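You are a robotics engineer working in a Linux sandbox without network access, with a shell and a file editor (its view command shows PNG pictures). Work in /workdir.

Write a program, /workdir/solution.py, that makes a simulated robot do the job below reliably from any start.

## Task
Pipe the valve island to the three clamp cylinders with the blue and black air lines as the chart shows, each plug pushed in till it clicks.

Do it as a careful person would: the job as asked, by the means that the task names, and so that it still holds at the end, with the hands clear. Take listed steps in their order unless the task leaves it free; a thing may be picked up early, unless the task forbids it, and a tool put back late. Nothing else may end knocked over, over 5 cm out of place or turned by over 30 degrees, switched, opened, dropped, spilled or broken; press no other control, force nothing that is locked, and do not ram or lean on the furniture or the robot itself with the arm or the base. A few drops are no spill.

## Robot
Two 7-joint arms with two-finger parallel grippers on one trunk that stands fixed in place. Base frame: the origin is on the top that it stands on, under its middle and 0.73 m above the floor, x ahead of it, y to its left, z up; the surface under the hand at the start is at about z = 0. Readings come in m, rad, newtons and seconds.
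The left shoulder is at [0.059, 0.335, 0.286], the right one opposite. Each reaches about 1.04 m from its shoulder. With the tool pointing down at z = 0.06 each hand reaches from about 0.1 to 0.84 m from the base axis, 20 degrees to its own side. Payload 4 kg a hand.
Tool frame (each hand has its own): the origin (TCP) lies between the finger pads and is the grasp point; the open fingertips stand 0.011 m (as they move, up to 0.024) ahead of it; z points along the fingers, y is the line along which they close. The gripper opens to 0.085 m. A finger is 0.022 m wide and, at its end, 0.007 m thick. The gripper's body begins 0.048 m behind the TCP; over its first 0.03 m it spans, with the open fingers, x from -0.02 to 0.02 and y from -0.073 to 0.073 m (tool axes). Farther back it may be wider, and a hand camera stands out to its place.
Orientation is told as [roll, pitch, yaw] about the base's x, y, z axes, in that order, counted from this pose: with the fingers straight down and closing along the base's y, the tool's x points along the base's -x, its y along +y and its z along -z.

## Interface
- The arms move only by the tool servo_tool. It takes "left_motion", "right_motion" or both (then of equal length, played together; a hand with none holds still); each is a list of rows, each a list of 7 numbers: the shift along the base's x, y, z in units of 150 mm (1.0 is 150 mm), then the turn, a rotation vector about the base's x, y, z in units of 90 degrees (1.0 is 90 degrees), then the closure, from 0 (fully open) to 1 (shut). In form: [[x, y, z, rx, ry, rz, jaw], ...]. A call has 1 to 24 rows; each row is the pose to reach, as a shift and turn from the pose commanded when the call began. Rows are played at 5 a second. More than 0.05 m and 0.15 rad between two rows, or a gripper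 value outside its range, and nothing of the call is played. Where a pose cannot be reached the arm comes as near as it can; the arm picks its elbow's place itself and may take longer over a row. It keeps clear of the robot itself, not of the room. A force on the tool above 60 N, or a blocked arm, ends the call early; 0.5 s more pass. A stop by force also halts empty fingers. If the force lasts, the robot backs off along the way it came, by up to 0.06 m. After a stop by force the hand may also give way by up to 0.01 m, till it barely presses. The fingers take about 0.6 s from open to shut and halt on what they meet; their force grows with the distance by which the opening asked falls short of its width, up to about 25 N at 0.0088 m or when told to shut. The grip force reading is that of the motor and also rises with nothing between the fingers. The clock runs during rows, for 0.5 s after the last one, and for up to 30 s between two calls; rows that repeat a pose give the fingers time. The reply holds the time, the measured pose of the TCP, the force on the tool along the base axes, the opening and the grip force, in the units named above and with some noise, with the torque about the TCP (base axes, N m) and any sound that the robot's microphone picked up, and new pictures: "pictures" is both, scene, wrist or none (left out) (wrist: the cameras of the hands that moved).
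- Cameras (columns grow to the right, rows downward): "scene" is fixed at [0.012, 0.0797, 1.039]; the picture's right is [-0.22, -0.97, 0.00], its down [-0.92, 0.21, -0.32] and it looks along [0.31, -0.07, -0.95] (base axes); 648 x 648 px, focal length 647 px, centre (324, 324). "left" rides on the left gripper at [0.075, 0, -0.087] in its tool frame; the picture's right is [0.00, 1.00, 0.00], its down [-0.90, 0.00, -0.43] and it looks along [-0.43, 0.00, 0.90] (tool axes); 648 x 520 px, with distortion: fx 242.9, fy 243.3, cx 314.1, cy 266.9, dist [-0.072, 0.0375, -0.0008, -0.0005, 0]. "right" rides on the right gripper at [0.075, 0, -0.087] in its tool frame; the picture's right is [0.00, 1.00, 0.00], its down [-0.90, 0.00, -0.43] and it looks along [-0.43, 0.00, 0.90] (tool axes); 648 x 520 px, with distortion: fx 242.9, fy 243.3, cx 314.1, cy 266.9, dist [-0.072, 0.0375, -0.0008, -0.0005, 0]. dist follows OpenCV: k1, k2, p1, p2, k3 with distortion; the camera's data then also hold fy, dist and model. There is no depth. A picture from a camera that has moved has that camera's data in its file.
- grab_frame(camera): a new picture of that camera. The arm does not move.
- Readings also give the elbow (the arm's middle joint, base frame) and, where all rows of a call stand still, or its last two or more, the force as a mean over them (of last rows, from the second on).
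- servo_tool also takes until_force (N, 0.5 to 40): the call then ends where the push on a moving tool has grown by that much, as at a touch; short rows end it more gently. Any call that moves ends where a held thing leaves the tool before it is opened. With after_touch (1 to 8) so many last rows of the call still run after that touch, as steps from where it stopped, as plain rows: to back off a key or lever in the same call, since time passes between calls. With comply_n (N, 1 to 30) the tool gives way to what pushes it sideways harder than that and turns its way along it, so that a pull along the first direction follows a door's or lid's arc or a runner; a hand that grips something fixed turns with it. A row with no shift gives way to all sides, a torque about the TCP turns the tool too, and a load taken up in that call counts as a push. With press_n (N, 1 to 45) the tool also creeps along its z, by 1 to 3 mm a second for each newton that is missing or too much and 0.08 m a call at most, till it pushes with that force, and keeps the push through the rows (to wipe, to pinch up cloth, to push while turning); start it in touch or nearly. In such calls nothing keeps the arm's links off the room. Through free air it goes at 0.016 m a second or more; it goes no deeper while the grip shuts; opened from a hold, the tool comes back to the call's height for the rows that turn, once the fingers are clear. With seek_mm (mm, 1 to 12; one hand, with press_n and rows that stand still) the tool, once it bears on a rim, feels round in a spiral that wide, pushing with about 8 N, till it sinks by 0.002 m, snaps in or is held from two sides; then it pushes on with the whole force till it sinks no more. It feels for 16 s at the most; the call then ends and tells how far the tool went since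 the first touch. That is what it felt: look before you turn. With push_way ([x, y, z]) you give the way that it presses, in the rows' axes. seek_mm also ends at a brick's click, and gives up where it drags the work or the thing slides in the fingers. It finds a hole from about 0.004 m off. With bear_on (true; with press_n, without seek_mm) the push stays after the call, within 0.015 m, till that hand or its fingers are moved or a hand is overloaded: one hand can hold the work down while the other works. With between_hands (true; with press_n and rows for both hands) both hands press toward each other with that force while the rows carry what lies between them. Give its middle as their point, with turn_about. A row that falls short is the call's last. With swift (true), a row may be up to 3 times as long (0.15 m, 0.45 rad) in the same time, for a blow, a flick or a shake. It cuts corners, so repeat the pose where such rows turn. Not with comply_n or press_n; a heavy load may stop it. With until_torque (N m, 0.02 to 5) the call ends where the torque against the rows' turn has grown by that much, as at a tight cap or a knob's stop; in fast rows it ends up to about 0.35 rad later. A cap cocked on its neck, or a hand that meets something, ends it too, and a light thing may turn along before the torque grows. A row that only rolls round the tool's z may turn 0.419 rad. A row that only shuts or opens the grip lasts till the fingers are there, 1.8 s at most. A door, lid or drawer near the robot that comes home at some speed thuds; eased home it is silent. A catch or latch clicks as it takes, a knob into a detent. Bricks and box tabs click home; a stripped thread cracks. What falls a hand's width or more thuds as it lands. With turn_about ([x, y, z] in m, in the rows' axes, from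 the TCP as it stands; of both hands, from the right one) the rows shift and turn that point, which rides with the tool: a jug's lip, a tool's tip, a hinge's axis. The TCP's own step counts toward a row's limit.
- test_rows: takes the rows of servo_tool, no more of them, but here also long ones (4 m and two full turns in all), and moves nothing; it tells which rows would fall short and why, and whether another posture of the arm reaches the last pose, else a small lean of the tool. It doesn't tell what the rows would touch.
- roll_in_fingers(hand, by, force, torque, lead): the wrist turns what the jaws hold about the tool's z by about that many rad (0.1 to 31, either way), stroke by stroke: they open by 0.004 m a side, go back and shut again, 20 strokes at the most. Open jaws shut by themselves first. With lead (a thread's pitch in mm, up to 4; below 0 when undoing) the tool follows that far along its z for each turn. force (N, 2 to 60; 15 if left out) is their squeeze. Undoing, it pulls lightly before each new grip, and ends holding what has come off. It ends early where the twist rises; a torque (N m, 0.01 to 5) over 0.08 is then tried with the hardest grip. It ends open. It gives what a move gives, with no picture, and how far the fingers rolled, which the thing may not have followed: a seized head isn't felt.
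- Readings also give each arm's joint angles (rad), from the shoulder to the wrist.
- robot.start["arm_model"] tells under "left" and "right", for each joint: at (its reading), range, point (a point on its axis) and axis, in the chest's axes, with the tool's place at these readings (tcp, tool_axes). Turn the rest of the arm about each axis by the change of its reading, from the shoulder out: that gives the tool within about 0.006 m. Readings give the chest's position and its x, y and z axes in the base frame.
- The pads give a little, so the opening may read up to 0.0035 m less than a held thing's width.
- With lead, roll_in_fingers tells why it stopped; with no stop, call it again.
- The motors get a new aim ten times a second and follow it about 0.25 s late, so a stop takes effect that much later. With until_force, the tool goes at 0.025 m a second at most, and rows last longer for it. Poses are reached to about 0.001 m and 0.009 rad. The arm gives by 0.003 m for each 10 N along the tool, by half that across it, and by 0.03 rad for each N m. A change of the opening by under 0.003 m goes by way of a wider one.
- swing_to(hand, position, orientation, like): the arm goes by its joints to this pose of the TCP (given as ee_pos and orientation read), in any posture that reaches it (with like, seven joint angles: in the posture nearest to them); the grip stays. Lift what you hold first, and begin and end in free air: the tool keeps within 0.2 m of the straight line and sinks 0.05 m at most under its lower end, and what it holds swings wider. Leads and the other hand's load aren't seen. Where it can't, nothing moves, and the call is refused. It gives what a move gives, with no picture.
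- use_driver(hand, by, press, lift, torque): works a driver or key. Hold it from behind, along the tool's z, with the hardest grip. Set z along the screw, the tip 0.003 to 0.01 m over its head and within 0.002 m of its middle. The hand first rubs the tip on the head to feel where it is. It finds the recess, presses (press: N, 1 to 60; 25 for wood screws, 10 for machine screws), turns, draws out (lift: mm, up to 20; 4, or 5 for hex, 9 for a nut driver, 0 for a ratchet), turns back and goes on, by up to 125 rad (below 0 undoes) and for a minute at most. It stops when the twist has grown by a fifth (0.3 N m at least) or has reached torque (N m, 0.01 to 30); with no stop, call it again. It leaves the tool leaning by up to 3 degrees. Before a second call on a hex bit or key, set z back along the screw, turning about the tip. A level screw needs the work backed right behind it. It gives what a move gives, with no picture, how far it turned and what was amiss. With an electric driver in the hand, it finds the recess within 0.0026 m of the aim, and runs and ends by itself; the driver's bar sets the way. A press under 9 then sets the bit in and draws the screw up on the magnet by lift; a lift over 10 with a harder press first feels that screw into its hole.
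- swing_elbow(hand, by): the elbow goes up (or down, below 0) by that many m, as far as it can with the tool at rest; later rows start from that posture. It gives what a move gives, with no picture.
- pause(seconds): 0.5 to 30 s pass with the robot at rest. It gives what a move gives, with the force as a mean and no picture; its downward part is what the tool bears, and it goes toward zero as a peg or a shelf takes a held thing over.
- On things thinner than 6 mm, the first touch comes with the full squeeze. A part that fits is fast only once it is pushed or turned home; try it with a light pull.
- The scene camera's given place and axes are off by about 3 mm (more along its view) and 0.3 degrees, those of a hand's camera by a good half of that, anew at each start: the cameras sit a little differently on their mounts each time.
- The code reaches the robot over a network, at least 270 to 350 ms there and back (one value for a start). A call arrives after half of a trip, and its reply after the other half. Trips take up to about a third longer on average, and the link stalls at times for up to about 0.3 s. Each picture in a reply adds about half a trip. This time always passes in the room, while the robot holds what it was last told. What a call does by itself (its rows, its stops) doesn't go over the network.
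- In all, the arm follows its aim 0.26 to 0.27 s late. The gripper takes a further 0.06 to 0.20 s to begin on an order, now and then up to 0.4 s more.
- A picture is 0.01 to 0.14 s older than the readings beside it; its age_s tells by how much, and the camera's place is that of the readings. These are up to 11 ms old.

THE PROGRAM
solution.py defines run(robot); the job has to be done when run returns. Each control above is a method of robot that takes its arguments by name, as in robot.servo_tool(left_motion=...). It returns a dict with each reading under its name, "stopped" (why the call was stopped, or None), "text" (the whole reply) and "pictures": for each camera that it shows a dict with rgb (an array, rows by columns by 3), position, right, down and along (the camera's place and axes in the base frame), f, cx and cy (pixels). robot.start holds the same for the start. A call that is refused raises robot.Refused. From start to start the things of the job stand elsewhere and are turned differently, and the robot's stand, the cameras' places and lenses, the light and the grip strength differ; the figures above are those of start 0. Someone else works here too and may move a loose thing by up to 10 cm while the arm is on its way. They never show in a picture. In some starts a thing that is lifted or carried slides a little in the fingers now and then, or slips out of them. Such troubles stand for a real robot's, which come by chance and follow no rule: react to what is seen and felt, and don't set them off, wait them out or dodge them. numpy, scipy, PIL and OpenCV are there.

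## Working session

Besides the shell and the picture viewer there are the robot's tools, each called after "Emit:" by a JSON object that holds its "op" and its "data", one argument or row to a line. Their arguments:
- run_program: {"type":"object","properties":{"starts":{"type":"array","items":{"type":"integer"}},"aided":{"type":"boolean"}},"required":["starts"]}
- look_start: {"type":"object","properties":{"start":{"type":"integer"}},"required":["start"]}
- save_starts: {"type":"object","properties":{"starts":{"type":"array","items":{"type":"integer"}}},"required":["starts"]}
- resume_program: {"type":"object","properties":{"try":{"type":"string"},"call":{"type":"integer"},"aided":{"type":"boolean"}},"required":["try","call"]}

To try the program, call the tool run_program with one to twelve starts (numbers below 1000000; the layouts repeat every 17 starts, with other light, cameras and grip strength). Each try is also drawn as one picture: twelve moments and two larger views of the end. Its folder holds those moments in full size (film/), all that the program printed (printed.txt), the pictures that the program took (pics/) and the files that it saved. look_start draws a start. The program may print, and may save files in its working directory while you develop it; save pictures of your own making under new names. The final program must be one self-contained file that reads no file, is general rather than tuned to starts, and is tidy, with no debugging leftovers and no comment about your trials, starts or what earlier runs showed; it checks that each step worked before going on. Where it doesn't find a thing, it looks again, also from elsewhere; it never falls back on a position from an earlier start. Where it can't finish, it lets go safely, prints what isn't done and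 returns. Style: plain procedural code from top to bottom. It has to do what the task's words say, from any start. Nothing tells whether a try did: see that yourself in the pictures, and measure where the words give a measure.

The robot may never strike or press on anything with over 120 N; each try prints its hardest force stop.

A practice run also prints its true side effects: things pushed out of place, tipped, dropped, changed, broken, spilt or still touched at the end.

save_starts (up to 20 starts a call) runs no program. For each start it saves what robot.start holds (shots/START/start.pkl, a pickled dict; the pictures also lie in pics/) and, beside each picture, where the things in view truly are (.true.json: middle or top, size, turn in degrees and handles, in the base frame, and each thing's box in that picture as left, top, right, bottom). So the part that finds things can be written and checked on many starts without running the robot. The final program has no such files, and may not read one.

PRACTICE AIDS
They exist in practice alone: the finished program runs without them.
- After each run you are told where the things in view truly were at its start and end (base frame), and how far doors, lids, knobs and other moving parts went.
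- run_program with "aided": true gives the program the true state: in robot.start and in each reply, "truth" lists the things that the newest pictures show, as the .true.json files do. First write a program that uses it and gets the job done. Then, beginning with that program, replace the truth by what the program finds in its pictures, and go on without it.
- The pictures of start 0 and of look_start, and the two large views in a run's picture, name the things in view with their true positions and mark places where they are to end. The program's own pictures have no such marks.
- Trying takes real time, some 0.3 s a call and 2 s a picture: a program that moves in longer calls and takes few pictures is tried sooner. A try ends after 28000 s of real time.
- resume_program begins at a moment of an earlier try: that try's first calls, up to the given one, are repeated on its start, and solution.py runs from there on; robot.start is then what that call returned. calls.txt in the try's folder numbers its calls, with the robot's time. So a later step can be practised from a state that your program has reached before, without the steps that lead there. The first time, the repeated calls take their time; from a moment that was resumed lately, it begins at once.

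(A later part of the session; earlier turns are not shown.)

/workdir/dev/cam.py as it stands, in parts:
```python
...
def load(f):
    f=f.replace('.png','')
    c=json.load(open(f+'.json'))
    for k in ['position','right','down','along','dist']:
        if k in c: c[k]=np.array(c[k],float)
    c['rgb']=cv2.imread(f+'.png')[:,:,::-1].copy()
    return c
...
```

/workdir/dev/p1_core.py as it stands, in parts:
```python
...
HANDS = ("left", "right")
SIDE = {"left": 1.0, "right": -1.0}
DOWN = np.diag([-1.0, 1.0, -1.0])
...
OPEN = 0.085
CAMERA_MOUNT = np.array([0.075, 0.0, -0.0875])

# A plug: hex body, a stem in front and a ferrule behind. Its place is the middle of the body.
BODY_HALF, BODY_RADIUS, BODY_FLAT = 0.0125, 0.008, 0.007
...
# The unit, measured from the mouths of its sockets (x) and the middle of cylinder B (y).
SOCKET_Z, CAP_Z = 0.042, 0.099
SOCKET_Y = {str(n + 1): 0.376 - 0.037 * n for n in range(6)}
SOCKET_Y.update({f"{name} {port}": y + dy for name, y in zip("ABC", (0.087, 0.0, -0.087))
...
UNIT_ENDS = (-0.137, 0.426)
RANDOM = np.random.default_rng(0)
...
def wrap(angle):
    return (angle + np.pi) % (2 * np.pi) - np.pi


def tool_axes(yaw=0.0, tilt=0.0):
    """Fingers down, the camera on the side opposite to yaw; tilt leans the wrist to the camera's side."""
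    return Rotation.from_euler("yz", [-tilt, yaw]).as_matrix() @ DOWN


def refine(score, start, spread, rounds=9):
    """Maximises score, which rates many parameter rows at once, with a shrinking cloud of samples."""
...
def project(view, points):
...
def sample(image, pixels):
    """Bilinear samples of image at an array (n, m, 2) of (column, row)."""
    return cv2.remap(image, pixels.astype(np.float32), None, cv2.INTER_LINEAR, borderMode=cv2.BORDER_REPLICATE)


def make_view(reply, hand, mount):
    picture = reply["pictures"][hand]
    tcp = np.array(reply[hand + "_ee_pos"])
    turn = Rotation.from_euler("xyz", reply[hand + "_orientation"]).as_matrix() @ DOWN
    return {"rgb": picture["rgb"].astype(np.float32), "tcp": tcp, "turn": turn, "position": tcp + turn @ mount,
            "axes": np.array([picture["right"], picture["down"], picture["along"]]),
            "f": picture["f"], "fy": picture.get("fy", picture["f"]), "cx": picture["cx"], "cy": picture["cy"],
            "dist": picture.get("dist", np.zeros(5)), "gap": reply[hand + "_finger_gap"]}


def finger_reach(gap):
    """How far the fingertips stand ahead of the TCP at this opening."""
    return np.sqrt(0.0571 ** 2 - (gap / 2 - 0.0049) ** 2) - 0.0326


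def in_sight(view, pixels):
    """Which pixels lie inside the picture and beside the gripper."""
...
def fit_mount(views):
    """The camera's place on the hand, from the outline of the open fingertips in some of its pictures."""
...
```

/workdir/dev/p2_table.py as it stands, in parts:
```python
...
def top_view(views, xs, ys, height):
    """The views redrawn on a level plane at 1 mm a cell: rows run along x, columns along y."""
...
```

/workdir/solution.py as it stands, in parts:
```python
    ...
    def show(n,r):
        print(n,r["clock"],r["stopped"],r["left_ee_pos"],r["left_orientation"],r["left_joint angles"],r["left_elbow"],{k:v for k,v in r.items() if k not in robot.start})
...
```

View /workdir/v/b.png

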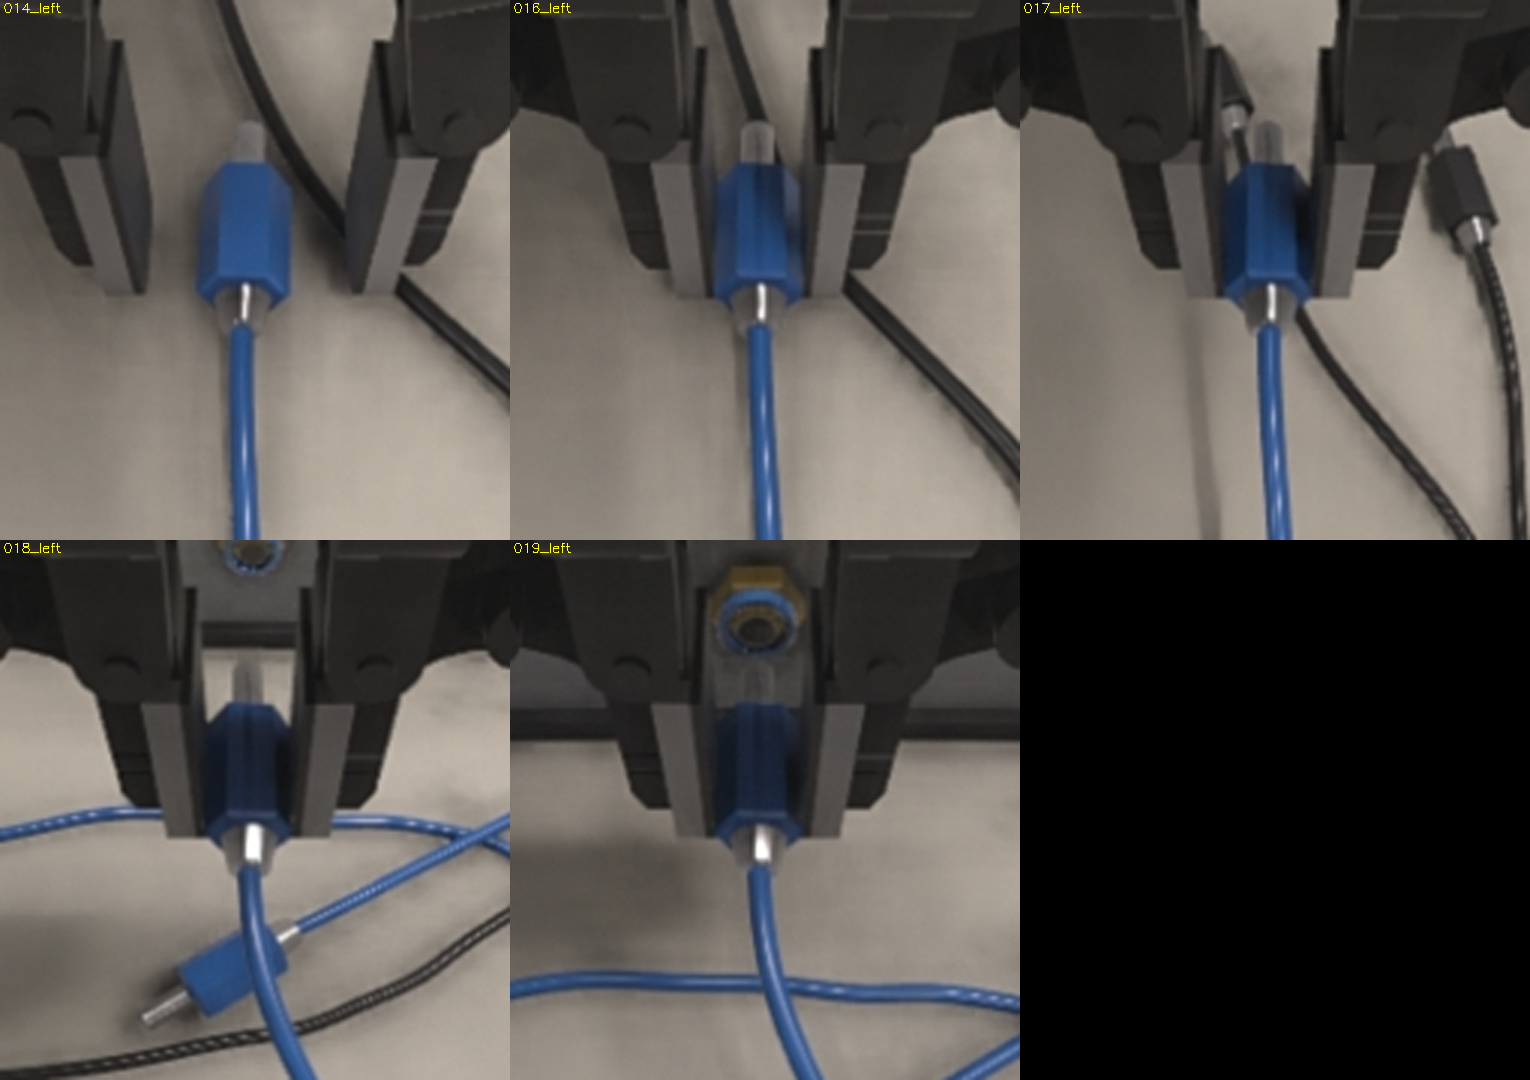

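```bash
cd /workdir; cat > dev/ev2.py <<'E'
import pickle,time,sys,json
exec(open('dev/p1_core.py').read()+open('dev/p2_table.py').read())
U={0:(.478,-.171),1:(.475,-.174),2:(.477,-.223),3:(.4765,-.126),4:(.4785,-.074),5:(.4745,-.174),6:(.4275,-.127),7:(.4235,-.172),8:(.4255,-.223)}
outs=[]
for i in (0,1,2,3,6,7):
    log=pickle.load(open(f'runs/006_start{i}/log.pkl','rb')); st=pickle.load(open(f'shots/{i}/start.pkl','rb'))
    mount={h:fit_mount([make_view(r,h,CAMERA_MOUNT) for r in [st,log[2][1],log[0][1]]]) for h in HANDS}
    vs=[make_view(log[1][1],'right',mount['right']),make_view(st,'right',mount['right']),make_view(st,'left',mount['left'])]
    X,Y=U[i]
    def rect(v,x0,lean,res=0.002):
        s,y=np.meshgrid(np.arange(0.42,0,-res),np.arange(0.36,-0.12,-res),indexing='ij')
        P=np.stack([X+x0+s*np.sin(lean),Y+y,s*np.cos(lean)],-1); px=project(v,P)
        return sample(v['rgb'],px),in_sight(v,px),s,y
    best=[]
    for x0 in np.arange(0.04,0.16,0.004):
        for lean in np.radians(np.arange(15,50,2)):
            R=[rect(v,x0,lean,0.003) for v in vs]; sc=0
            hp=lambda im:(lambda g:cv2.GaussianBlur(g,(0,0),1)-cv2.GaussianBlur(g,(0,0),4))(im.mean(2))
            for b in R[1:]:
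                m=R[0][1]&b[1]&(b[2]>0.10)&(b[2]<0.3)&(b[3]>-0.08)&(b[3]<0.32)
                if m.sum()>300: sc+=np.corrcoef(hp(R[0][0])[m],hp(b[0])[m])[0,1]
            best.append((sc,x0,np.degrees(lean)))
    b=max(best); print(i,np.round(b,3))
    outs.append(rect(vs[0],b[1],np.radians(b[2]),0.001)[0][...,::-1])
cv2.imwrite('v/a.png',np.vstack([np.hstack(outs[:3]),np.hstack(outs[3:])]))
E
python3 dev/ev2.py
```

```text
0 [ 1.508  0.04  25.   ]
1 [ 1.655  0.04  25.   ]
2 [ 1.403  0.04  25.   ]
3 [ 1.542  0.04  23.   ]
6 [ 1.73  0.04 25.  ]
7 [ 1.351  0.04  27.   ][ WARN:0@13.622] global loadsave.cpp:1063 imwrite_ Unsupported depth image for selected encoder is fallbacked to CV_8U.
```

View /workdir/v/a.png

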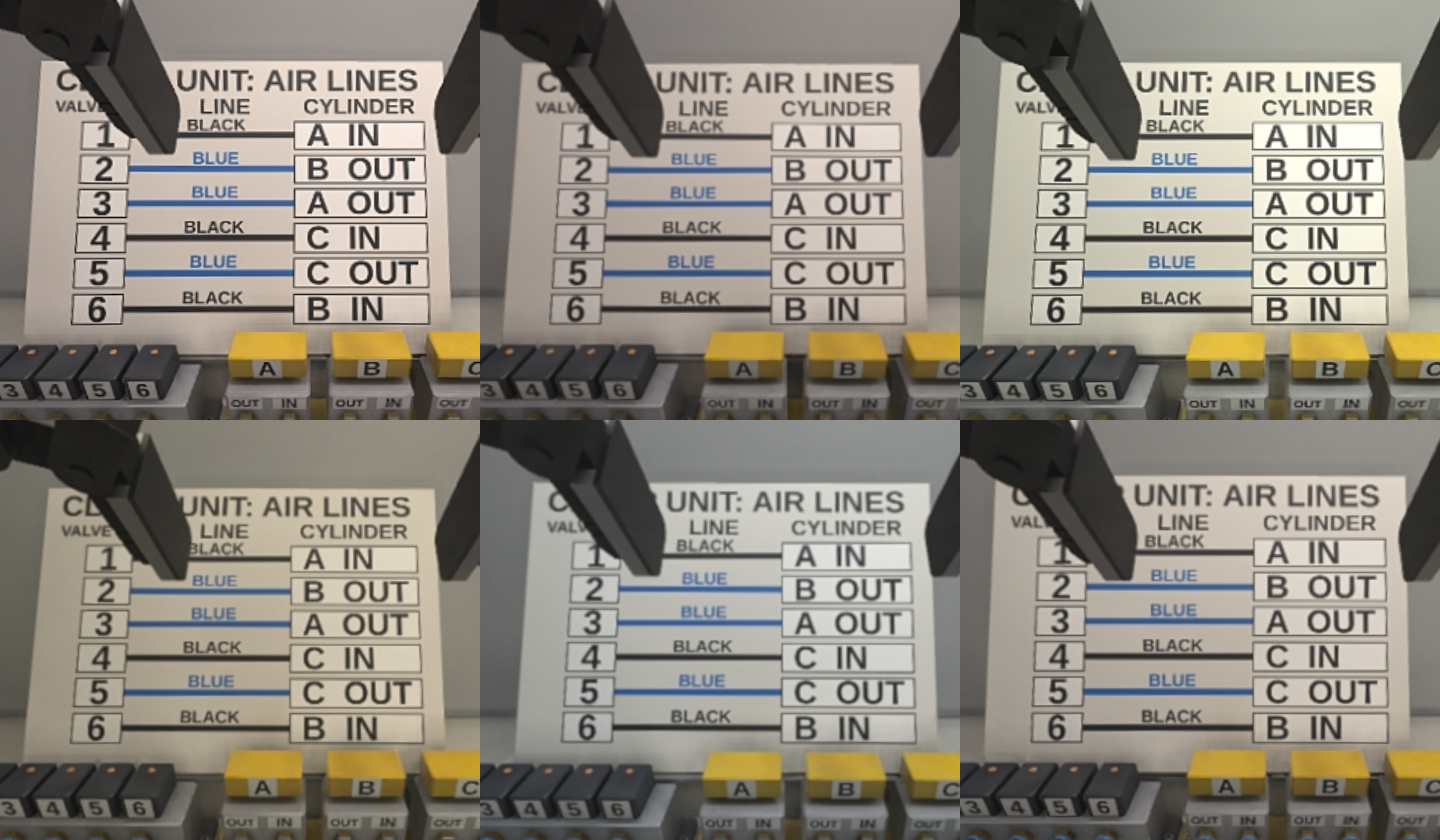

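```bash
cd /workdir; sed -i 's/np.arange(0.04,0.16,0.004)/np.arange(-0.02,0.05,0.003)/; s/np.arange(15,50,2)/np.arange(25,42,1)/' dev/ev2.py; python3 dev/ev2.py 2>/dev/null
```

```text
0 [1.869e+00 2.200e-02 3.000e+01]
1 [ 1.741  0.031 29.   ]
2 [1.786e+00 1.900e-02 3.200e+01]
3 [1.924e+00 2.500e-02 3.000e+01]
6 [1.904e+00 2.800e-02 3.000e+01]
7 [1.927e+00 2.800e-02 3.000e+01]
```

View /workdir/v/a.png

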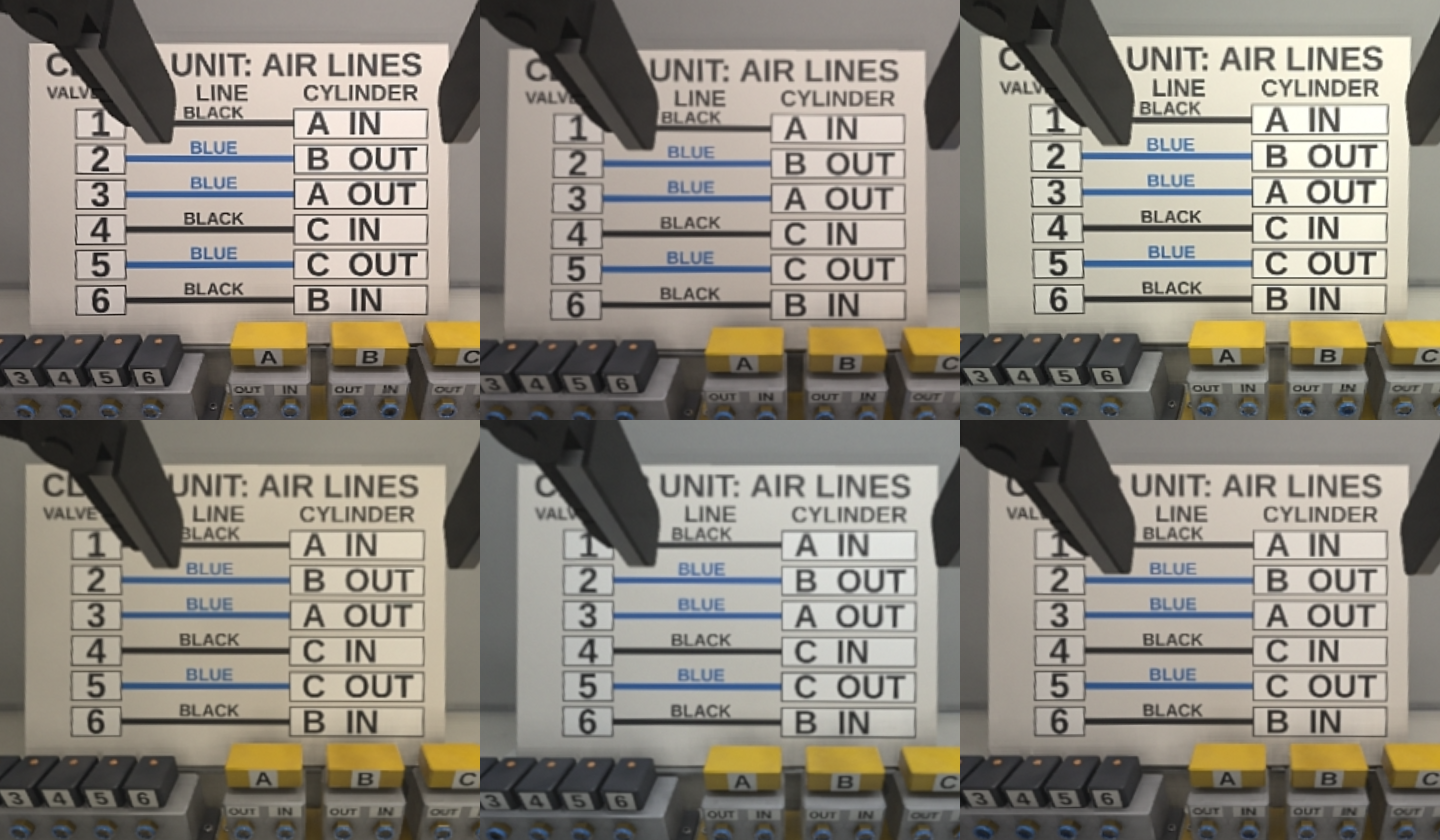

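```bash
cd /workdir; cat > dev/p3_unit.py <<'E'


# ---------------------------------------------------------------- the unit, the wall and the chart

def socket_place(cell, socket):
    return np.array([cell["unit"][0], cell["unit"][1] + SOCKET_Y[socket], SOCKET_Z])


def fit_rings(views, unit, sockets, spread):
    """The unit's place near the given one that lays these sockets' blue rings on the pictures, and how well."""
    turns = np.linspace(0, 2 * np.pi, 16, endpoint=False)
    circle = np.column_stack([np.zeros(16), np.cos(turns), np.sin(turns)])
    middles = np.array([[0, SOCKET_Y[socket], SOCKET_Z] for socket in sockets])
    rings = [(middles[:, None] + radius * circle).reshape(-1, 3) for radius in (RING_RADIUS, 0.003, 0.0105)]
    blues = [cv2.GaussianBlur((v["rgb"][..., 2] - v["rgb"][..., 0]) / (v["rgb"].mean(axis=2) + 30), (0, 0), 0.8) for v in views]

    def score(units):
        shifts = np.pad(units, ((0, 0), (0, 1)))[:, None]
        total = 0
        for view, blue in zip(views, blues):
            on, within, beyond = [sample(blue, project(view, shifts + ring)) for ring in rings]
            total = total + np.tanh(2 * (on - (within + beyond) / 2)).mean(axis=1)
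        return total / len(views)

    return refine(score, unit, [spread, spread])


def find_unit(views):
    """The unit's place, from the three yellow caps of the cylinders; None if they don't show."""
    x, y, layers = top_view(views, (0.25, 0.75), (-0.65, 0.45), CAP_Z)
    caps = np.zeros((75, 281), np.float32)
    for middle in (53, 140, 227):
        caps[20:55, middle - 32:middle + 33] = 1
    best, unit = 0.3, None
    for view, (rgb, seen, _) in zip(views, layers):
        yellow = seen * ((np.minimum(rgb[..., 0], 1.2 * rgb[..., 1]) - 1.3 * rgb[..., 2]) / 60).clip(0, 1)
        match = cv2.matchTemplate(yellow.astype(np.float32), caps - caps.mean(), cv2.TM_CCORR) / (caps.var() * caps.size)
        row, column = np.unravel_index(np.argmax(match), match.shape)
        if match[row, column] > best:
            best = match[row, column]
            rough = [x[row + 20, 0] - CAP_BACK, y[0, column + 140]]
            unit = fit_rings([view], rough, list(SOCKET_Y)[6:], 0.012)[0]
    return unit


def find_wall(view):
    """Where the table ends on the left: at the foot of a wall, or where this view ends."""
    x, y, [(rgb, seen, _)] = top_view([view], (view["tcp"][0] - 0.25, view["tcp"][0]), (view["tcp"][1], 0.9), 0.0)
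    light = cv2.blur(np.log(rgb.mean(axis=2) + 10), (5, 9))
    both = seen[:, :-14] & seen[:, 14:]
    drop = np.quantile((light[:, :-14] - light[:, 14:]) * both, 0.4, axis=0)
    return y[0, 7 + np.argmax(drop)] if drop.max() > 0.08 else y[0, both.mean(axis=0).__gt__(0.7).sum()]


def letter_shapes():
    """A, B and C as the chart prints them, at 1 mm a cell."""
    strokes = {"A": [[(2, 23), (12, 3), (22, 23)], [(6, 17), (18, 17)]],
               "B": [[(5, 3), (5, 22), (16, 22), (20, 18), (16, 12), (5, 12)], [(5, 3), (15, 3), (19, 7), (15, 12)]],
               "C": [[(20, 7), (13, 3), (6, 6), (4, 12), (6, 19), (13, 22), (20, 18)]]}
    shapes = {}
    for letter, lines in strokes.items():
        shape = cv2.polylines(np.zeros((26, 25), np.float32), [np.array(line) for line in lines], False, 1, 3)
        shapes[letter] = cv2.GaussianBlur(shape, (0, 0), 1.2)
    return shapes


def read_chart(cell, view):
    """The chart's rows as (valve port, colour, cylinder port); None if the reading makes no sense."""
    up, across = np.meshgrid(np.arange(0.35, 0.07, -0.001), np.arange(0.14, -0.11, -0.001), indexing="ij")
    points = np.stack([cell["unit"][0] + CHART_FOOT + up * np.sin(CHART_LEAN), cell["unit"][1] + across,
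                       up * np.cos(CHART_LEAN)], axis=-1)
    rgb = sample(view["rgb"], project(view, points))
    ink = 1 - rgb / (cv2.morphologyEx(rgb, cv2.MORPH_CLOSE, np.ones((13, 13), np.uint8)) + 1)
    middles = [round(18 + 35.4 * n) for n in range(6)]
    frames = np.zeros((214, 180), np.float32)
    for middle in middles:
        cv2.rectangle(frames, (40, middle - 14), (174, middle + 14), 1, 1)
        cv2.line(frames, (0, middle), (40, middle), 1, 4)
    match = cv2.matchTemplate(ink[..., 0].copy(), cv2.GaussianBlur(frames, (0, 0), 1.5), cv2.TM_CCOEFF)
    top, left = np.unravel_index(np.argmax(match), match.shape)
    chart = []
    for number, middle in enumerate(middles):
        row = ink[top + middle - 16:top + middle + 17, left:]
        likeness = {letter: cv2.matchTemplate(row[:, 48:81, 0].copy(), shape, cv2.TM_CCOEFF_NORMED).max()
                    for letter, shape in letter_shapes().items()}
        long_word = row[8:25, 136:166, 0].mean() > 0.4 * row[8:25, 95:125, 0].mean()
        red, _, blue = row[14:19, 5:35].mean(axis=(0, 1))
        chart.append((str(number + 1), "blue" if blue < 0.7 * red else "black",
                      max(likeness, key=likeness.get) + (" OUT" if long_word else " IN")))
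        DEBUG.append((sorted(likeness.values()), row[8:25, 136:166, 0].mean() / row[8:25, 95:125, 0].mean(), blue / red))
    sound = len({port for _, _, port in chart}) == 6 and [colour for _, colour, _ in chart].count("blue") == 3
    return chart if sound else None
E
python3 - <<'E'
import re
s=open('/workdir/dev/p1_core.py').read()
s=s.replace("SOCKET_Z, CAP_Z = 0.042, 0.099\n","SOCKET_Z, RING_RADIUS = 0.042, 0.0063\nCAP_Z, CAP_BACK = 0.099, 0.019\nCHART_FOOT, CHART_LEAN = 0.026, np.radians(30)\n")
open('/workdir/dev/p1_core.py','w').write(s)
E
cat > dev/ev2.py <<'E'
import pickle,time,sys,json
DEBUG=[]
exec(open('dev/p1_core.py').read()+open('dev/p2_table.py').read()+open('dev/p3_unit.py').read())
np.set_printoptions(suppress=True,linewidth=150,precision=4)
for i in range(17):
    st=pickle.load(open(f'shots/{i}/start.pkl','rb'))
    vs=[make_view(st,h,CAMERA_MOUNT) for h in HANDS]
    t=time.time();u=find_unit(vs); w=find_wall(vs[0])
    print(i,u,'wall %.3f'%(w-u[1] if u is not None else w),'t %.2f'%(time.time()-t),end=' ')
    if i<9:
        log=pickle.load(open(f'runs/006_start{i}/log.pkl','rb'))
        mount={h:fit_mount([make_view(r,h,CAMERA_MOUNT) for r in [st,log[2][1],log[0][1]]]) for h in HANDS}
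        for k in (0,2):
            print('|',*[(lambda r:'%s %.2f'%(r[0],r[1]))(fit_rings([make_view(log[k][1],h,mount[h])],u,list(SOCKET_Y)[:6] if h=='left' else list(SOCKET_Y)[6:],0.008)) for h in HANDS],end=' ')
        c=read_chart({'unit':u},make_view(log[1][1],'right',mount['right']))
        print(c and ''.join(a[1][:3]+a[2].replace(' ','') for a in c),end='')
    print()
print(np.round([[d[0][2],d[0][2]-d[0][1],d[1],d[2]] for d in DEBUG[:24]],2).T)
E
python3 dev/ev2.py
```

```text
0 [ 0.478  -0.1713] wall 0.698 t 0.18 | [ 0.475  -0.1705] 0.11 [ 0.4767 -0.1722] 0.17 | [ 0.476  -0.1709] 0.39 [ 0.4766 -0.1726] 0.37 blaAINbluBOUTbluAOUTblaCINbluCOUTblaBIN
1 [ 0.4735 -0.1734] wall 0.698 t 0.13 | [ 0.4748 -0.1718] 0.07 [ 0.4742 -0.1734] 0.14 | [ 0.4772 -0.1712] 0.32 [ 0.4754 -0.173 ] 0.33 blaAINbluBOUTbluAOUTblaCINbluCOUTblaBIN
2 [ 0.4749 -0.223 ] wall 0.702 t 0.13 | [ 0.4748 -0.2207] 0.08 [ 0.4757 -0.2236] 0.17 | [ 0.4763 -0.2207] 0.34 [ 0.4764 -0.2231] 0.33 blaAINbluBOUTbluAOUTblaCINbluCOUTblaBIN
3 [ 0.4757 -0.1253] wall 0.699 t 0.10 | [ 0.4759 -0.1226] 0.15 [ 0.4752 -0.1246] 0.13 | [ 0.4769 -0.1215] 0.36 [ 0.4759 -0.1232] 0.32 blaAINbluBOUTbluAOUTblaCINbluCOUTblaBIN
4 [ 0.4767 -0.0748] wall 0.698 t 0.13 | [ 0.4749 -0.0722] 0.16 [ 0.4761 -0.074 ] 0.11 | [ 0.4761 -0.0711] 0.37 [ 0.4763 -0.0731] 0.34 blaAINbluBOUTbluAOUTblaCINbluCOUTblaBIN
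5 [ 0.4749 -0.1746] wall 0.700 t 0.11 | [ 0.474 -0.17 ] 0.11 [ 0.4749 -0.1732] 0.13 | [ 0.4761 -0.1707] 0.36 [ 0.4747 -0.1728] 0.31 blaAINbluBOUTbluAOUTblaCINbluCOUTblaBIN
6 [ 0.4251 -0.1275] wall 0.704 t 0.13 | [ 0.4262 -0.1211] 0.13 [ 0.4252 -0.1244] 0.12 | [ 0.427  -0.1213] 0.35 [ 0.4257 -0.1235] 0.32 blaAINbluBOUTbluAOUTblaCINbluCOUTblaBIN
7 [ 0.4245 -0.1728] wall 0.695 t 0.10 | [ 0.4256 -0.1724] 0.08 [ 0.4256 -0.1734] 0.14 | [ 0.4269 -0.1714] 0.31 [ 0.4261 -0.1729] 0.32 blaAINbluBOUTbluAOUTblaCINbluCOUTblaBIN
8 [ 0.4258 -0.2235] wall 0.700 t 0.13 | [ 0.4244 -0.221 ] 0.13 [ 0.4245 -0.2235] 0.15 | [ 0.4262 -0.2209] 0.39 [ 0.4254 -0.2237] 0.35 None
9 [ 0.4758 -0.1757] wall 0.703 t 0.13 
10 [ 0.4788 -0.1662] wall 0.691 t 0.11 
11 [ 0.4231 -0.1239] wall 0.697 t 0.13 
12 [ 0.4744 -0.2244] wall 0.700 t 0.12 
13 [ 0.4777 -0.1745] wall 0.700 t 0.13 
14 [ 0.475  -0.2743] wall 0.699 t 0.13 
15 [ 0.475  -0.1209] wall 0.697 t 0.13 
16 [ 0.473  -0.1723] wall 0.696 t 0.12 
[[0.85 0.83 0.84 0.83 0.82 0.79 0.88 0.84 0.86 0.86 0.86 0.81 0.87 0.86 0.85 0.83 0.84 0.8  0.86 0.85 0.87 0.85 0.84 0.8 ]
 [0.27 0.28 0.27 0.26 0.25 0.32 0.29 0.3  0.23 0.29 0.28 0.31 0.3  0.33 0.28 0.26 0.26 0.33 0.25 0.33 0.23 0.27 0.26 0.33]
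 [0.02 0.83 0.74 0.02 0.78 0.02 0.03 0.85 0.74 0.03 0.79 0.03 0.01 0.88 0.77 0.02 0.8  0.03 0.03 0.85 0.69 0.03 0.78 0.02]
 [1.   0.43 0.45 1.   0.41 1.01 1.   0.41 0.39 1.   0.38 1.   1.01 0.44 0.42 1.   0.4  1.01 1.02 0.43 0.39 1.01 0.39 1.02]]
```

```bash
cd /workdir; sed -i 's/0.376 - 0.037/0.378 - 0.037/' dev/p1_core.py; sed -i '/DEBUG.append/d; s/both.mean(axis=0).__gt__(0.7).sum()/np.sum(both.mean(axis=0) > 0.7)/' dev/p3_unit.py
python3 - <<'E'
s=open('/workdir/dev/p1_core.py').read()
s=s.replace('''def tool_axes(yaw=0.0, tilt=0.0):
    """Fingers down, the camera on the side opposite to yaw; tilt leans the wrist to the camera's side."""
    return Rotation.from_euler("yz", [-tilt, yaw]).as_matrix() @ DOWN
''','''def tool_axes(yaw=0.0, tilt=0.0, lean=0.0):
    """Fingers down, the camera on the side opposite to yaw. The wrist tilts to the camera's side and leans to its right."""
    return Rotation.from_euler("xyz", [lean, -tilt, yaw]).as_matrix() @ DOWN


def tool_pose(reply, hand):
    return np.array(reply[hand + "_ee_pos"]), Rotation.from_euler("xyz", reply[hand + "_orientation"]).as_matrix() @ DOWN
''')
s=s.replace('''    tcp = np.array(reply[hand + "_ee_pos"])
    turn = Rotation.from_euler("xyz", reply[hand + "_orientation"]).as_matrix() @ DOWN
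''','''    tcp, turn = tool_pose(reply, hand)
''')
open('/workdir/dev/p1_core.py','w').write(s)
E
cat > dev/p4_arms.py <<'E'


# ---------------------------------------------------------------- room for the arms

def hand_outline(gap):
    """Points on the gripper, its camera and the wrist, in the tool frame."""
    half, tip = gap / 2, finger_reach(gap)
    profile = np.array([(0.011, half + 0.0075, tip), (0.011, half + 0.0075, tip - 0.035), (0.0135, half + 0.031, tip - 0.051),
                        (0.014, 0.064 + half / 5, -0.066), (0.04, 0.045, -0.085), (0.05, 0.05, -0.14), (0.05, 0.05, -0.3)])
    corners = np.linspace(profile[:-1], profile[1:], 4).reshape(-1, 3)
    camera = np.array([(0.102, 0.026, -0.085), (0.055, 0.026, -0.07), (0.11, 0.026, -0.11)])
    return np.vstack([corners * (x, y, 1) for x in (-1, 0, 1) for y in (-1, 1)] + [camera, camera * (1, -1, 1)])


def clearance(cell, points):
    """The least distance from each set of points to the unit, its plugs, the chart, the wall and the robot's feet."""
    x, y = cell["unit"]
    boxes = [((x, y - 0.115, 0.033), (1, y + 0.388, 0.051)),
             ((x + 0.004, y + UNIT_ENDS[0], -1), (1, y + UNIT_ENDS[1], 0.008)),
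             ((x + 0.009, y - 0.126, -1), (1, y + 0.41, 0.088)),
             ((x + CAP_BACK, y - 0.121, -1), (1, y + 0.121, CAP_Z)),
             ((-1, cell["wall"], -1), (1, 2, 2)), ((-1, -0.06, -1), (0.105, 0.06, 0.25))]
    boxes += [((x + CHART_FOOT + z * np.tan(CHART_LEAN), y - 0.095, -1), (1, y + 0.34, z + 0.03))
              for z in np.arange(0.05, 0.31, 0.03)]
    boxes += [(socket_place(cell, socket) - (0.033, 0.008, 0.008), socket_place(cell, socket) + (0, 0.008, 0.008))
              for socket in cell["plugged"]]
    low, high = np.array(boxes).transpose(1, 0, 2)
    outside = np.maximum(low - points[..., None, :], points[..., None, :] - high)
    to_boxes = np.linalg.norm(outside.clip(0), axis=-1) + outside.max(axis=-1).clip(None, 0)
    to_feet = np.hypot(points[..., 0] - SHOULDER[0], np.abs(points[..., 1]) - SHOULDER[1]) - 0.055
    return np.minimum(to_boxes.min(axis=-1), to_feet).min(axis=-1)


def has_room(cell, hand, place, axes, gap, margin=0.003):
    """Whether the hand fits there and the wrist is neither too near its shoulder nor too far."""
    span = np.linalg.norm(place - WRIST * axes[:, 2] - SHOULDER * (1, SIDE[hand], 1))
    return 0.265 < span < 0.7 and clearance(cell, place + hand_outline(gap) @ axes.T) > margin


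def arm_frames(cell, hand, angles):
    """For rows of joint angles: a point on each joint, each joint's axis, the TCP and the tool's axes."""
    model = cell["arms"][hand]
    turn, shift = np.tile(np.eye(3), (len(angles), 1, 1)), np.tile(cell["now"]["chest position"], (len(angles), 1))
    points, spins = [], []
    for angle, at, axis, point in zip(angles.T, model["at"], np.array(model["axis"]), np.array(model["point"])):
        points.append(turn @ point + shift)
        spins.append(turn @ axis)
        turn = turn @ Rotation.from_rotvec(np.outer(angle - at, axis)).as_matrix()
        shift = points[-1] - turn @ point
    return np.stack(points, axis=1), np.stack(spins, axis=1), turn @ model["tcp"] + shift, turn @ np.transpose(model["tool_axes"])


def postures(cell, hand, place, axes):
    """Joint angles that put the tool there, the most comfortable first."""
    now = np.array(cell["now"][hand + "_joint angles"])
    angles = RANDOM.uniform([-1.5, 0, -1.5, 1, -1, 0.5, -3], [1.5, 1, 1.5, 2.3, 1, 1.6, 3], (90, 7))
    angles[:10] = now + RANDOM.normal(0, 0.1, (10, 7))
    for _ in range(22):
        points, spins, tcp, turn = arm_frames(cell, hand, angles)
        miss = np.hstack([place - tcp, 0.3 * Rotation.from_matrix(axes @ turn.transpose(0, 2, 1)).as_rotvec()])
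        effect = np.concatenate([np.cross(spins, tcp[:, None] - points), 0.3 * spins], axis=2)
        step = (effect @ np.linalg.solve(effect.transpose(0, 2, 1) @ effect + 1e-4 * np.eye(6), miss[..., None]))[..., 0]
        angles = wrap(angles + step / np.maximum(1, 2 * np.abs(step).max(axis=1, keepdims=True)))
    low, high = np.transpose(cell["arms"][hand]["range"])
    margin, elbow = np.minimum(angles - low, high - angles), points[:, 3]
    usable = (np.linalg.norm(miss, axis=1) < 0.001) & (margin.min(axis=1) > 0.04) & (elbow[:, 2] > 0.45)
    usable &= (elbow[:, 1] < cell["wall"] - 0.085) & (SIDE[hand] * elbow[:, 1] > 0.03)
    cost = (8 * ((0.4 - margin).clip(0) ** 2).sum(axis=1) + 0.1 * np.abs(angles - now).sum(axis=1) - 3 * elbow[:, 2]
            + 6 * (elbow[:, 1] - cell["wall"] + 0.14).clip(0) + 3 * (0.2 - SIDE[hand] * elbow[:, 1]).clip(0))
    return [angles[n] for n in np.argsort(cost) if usable[n]]


def swing_is_clear(cell, hand, posture):
    """Whether the hand and the elbow stay clear while the joints go evenly to this posture."""
    way = np.linspace(cell["now"][hand + "_joint angles"], posture, 16)
    points, _, tcp, turn = arm_frames(cell, hand, way)
    outline = tcp[:, None] + hand_outline(cell["now"][hand + "_finger_gap"]) @ turn.transpose(0, 2, 1)
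    room, elbow = clearance(cell, outline), points[:, 3, 1]
    return (room.min() > min(0.03, room[0] - 0.002, room[-1] - 0.002) and tcp[:, 2].min() > min(tcp[[0, -1], 2]) - 0.02
            and elbow.max() < max(cell["wall"] - 0.075, elbow[0] + 0.002))


# ---------------------------------------------------------------- moves

def call(cell, control, **arguments):
    """Runs one of the robot's controls; True if it went through."""
    try:
        cell["now"] = getattr(cell["robot"], control)(**arguments)
    except cell["robot"].Refused:
        return False
    return not cell["now"]["stopped"]


def slide(cell, hand, place=None, axes=None, gap=None, step=0.03, rest=0, **options):
    """Moves the tool in a straight line and the fingers to an opening; True if nothing stopped it."""
    if gap is not None:
        cell["jaw"][hand] = float(np.clip(1 - gap / OPEN, 0, 1))
    tcp, turn = tool_pose(cell["now"], hand)
    shift = np.zeros(3) if place is None else place - tcp
    spin = np.zeros(3) if axes is None else Rotation.from_matrix(axes @ turn.T).as_rotvec()
    count = int(np.clip(np.ceil(max(np.linalg.norm(shift) / step, np.linalg.norm(spin) / 0.13)), 1, 24 - rest))
    rows = [[*map(float, np.r_[shift / 0.15, spin / (np.pi / 2)] * n / count), cell["jaw"][hand]] for n in range(1, count + 1)]
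    return call(cell, "servo_tool", **{hand + "_motion": rows + rows[-1:] * rest, "pictures": "none", **options})


def swing(cell, hand, place, axes, splits=2):
    """Takes the tool to a pose in free air by the joints, in a posture of our choosing; True if it got there."""
    options = postures(cell, hand, place, axes)
    orientation = Rotation.from_matrix(axes @ DOWN).as_euler("xyz").tolist()
    for posture in [p for p in options[:10] if swing_is_clear(cell, hand, p)][:2]:
        if call(cell, "swing_to", hand=hand, position=np.array(place).tolist(), orientation=orientation, like=posture.tolist()):
            return True
    if not options or not splits:
        return False
    halfway = (np.array(cell["now"][hand + "_joint angles"]) + options[0]) / 2
    middle = (tool_pose(cell["now"], hand)[0] + place) / 2
    middle = np.array([np.clip(middle[0], 0.3, cell["unit"][0] - 0.1), middle[1], middle[2] + 0.02])
    ahead = -arm_frames(cell, hand, halfway[None])[3][0, :, 0]
    return (swing(cell, hand, middle, tool_axes(np.arctan2(ahead[1], ahead[0])), splits - 1)
            and swing(cell, hand, place, axes, splits - 1))


def look(cell, *hands):
    """New views from the cameras of these hands, which stand still for it."""
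    rows = {hand + "_motion": [[0.0] * 6 + [cell["jaw"][hand]]] for hand in hands}
    call(cell, "servo_tool", pictures="wrist", **rows)
    return [make_view(cell["now"], hand, cell["mount"][hand]) for hand in hands]
E
python3 - <<'E'
s=open('/workdir/dev/p1_core.py').read()
s=s.replace("CAMERA_MOUNT = np.array([0.075, 0.0, -0.0875])\n","CAMERA_MOUNT = np.array([0.075, 0.0, -0.0875])\nSHOULDER, WRIST = np.array([0.06, 0.335, 0.286]), 0.31\n")
open('/workdir/dev/p1_core.py','w').write(s)
E
cat > dev/debug.py <<'E'


# ---- debug wrapper (development only)
import pickle as _pk, time as _tm
_run = run
_LOG = open("log.txt", "w")
_REPLIES = []
def note(*a):
    print(*[np.round(x, 4).tolist() if isinstance(x, (np.ndarray, float, np.floating)) else x for x in a], file=_LOG, flush=True)
class _Robot:
    def __init__(s, r): s.r = r; s.start = r.start; s.Refused = r.Refused; s.n = 0; s.pic = 0
    def __getattr__(s, name):
        def f(**kw):
            t = _tm.time()
            try: rep = getattr(s.r, name)(**kw)
            except s.Refused as e:
                note("   REFUSED", name, str(e)[:300]); raise
            s.n += 1
            if name == "test_rows": return rep
            hs = [h for h in HANDS if kw.get("hand") == h or h + "_motion" in kw]
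            extra = {k: v for k, v in rep.items() if k not in s.start and "allow" not in k and k != "truth"}
            opts = {k: v for k, v in kw.items() if k not in ("left_motion", "right_motion", "hand", "like", "position", "orientation", "pictures")}
            if rep.get("pictures"):
                s.pic += 1
                small = dict(rep); small["pictures"] = {c: {k: v for k, v in p.items() if k != "rgb"} for c, p in rep["pictures"].items()}
                small["pic"] = s.pic; small["call"] = s.n
                _REPLIES.append(small); _pk.dump(_REPLIES, open("replies.pkl", "wb"))
            note("  #%d" % s.n, "%.0fs" % rep["clock"], "(%.1f)" % (_tm.time() - t), name[:5], ("pic%d" % s.pic) if rep.get("pictures") else "", opts or "",
                 *["%s p%s o%s F%s g%.4f e%.2f" % (h[0], rep[h + "_ee_pos"], np.round(np.degrees(rep[h + "_orientation"])).astype(int).tolist(), rep[h + "_ft_force"], rep[h + "_finger_gap"], rep[h + "_elbow"][1]) for h in hs],
                 ("STOP " + rep["stopped"]) if rep["stopped"] else "", extra or "")
            return rep
        return f
def run(robot):
    _run(_Robot(robot))
E
cat > dev/build.sh <<'E'
#!/bin/bash
# usage: build.sh main.py
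cd /workdir; cat dev/p[1-8]_*.py "$1" dev/debug.py > solution.py; python3 -m py_compile solution.py
E
chmod +x dev/build.sh
cat > dev/x1.py <<'E'


def lookout(cell, hand):
    return np.array([cell["unit"][0] - 0.14, cell["unit"][1] + (0.40 if hand == "left" else -0.08), 0.29]), tool_axes(0.3 * SIDE[hand])


def setup(robot):
    cell = {"robot": robot, "now": robot.start, "arms": robot.start["arm_model"], "plugged": set(),
            "jaw": dict.fromkeys(HANDS, 0.0), "mount": dict.fromkeys(HANDS, CAMERA_MOUNT)}
    first = [make_view(robot.start, hand, CAMERA_MOUNT) for hand in HANDS]
    cell["unit"] = find_unit(first)
    cell["wall"] = find_wall(first[0])
    note("unit", cell["unit"], cell["wall"])
    x, y = cell["unit"]
    note(swing(cell, "left", *lookout(cell, "left")))
    note(swing(cell, "right", np.array([x - 0.04, y + 0.02, 0.36]), tool_axes(0, 0.6)))
    second = look(cell, *HANDS)
    note(read_chart(cell, second[1]))
    note(swing(cell, "right", *lookout(cell, "right")))
    third = look(cell, *HANDS)
    for n, hand in enumerate(HANDS):
        cell["mount"][hand] = fit_mount([first[n], second[n], third[n]])
    views = [make_view(cell["now"], hand, cell["mount"][hand]) for hand in HANDS]
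    cell["unit"], fit = fit_rings(views, cell["unit"], list(SOCKET_Y), 0.008)
    note("unit", cell["unit"], fit, [np.round((cell["mount"][h] - CAMERA_MOUNT) * 1000, 1) for h in HANDS])
    return cell, views


def run(robot):
    setup(robot)
E
dev/build.sh dev/x1.py
```

```text
(no output)
```

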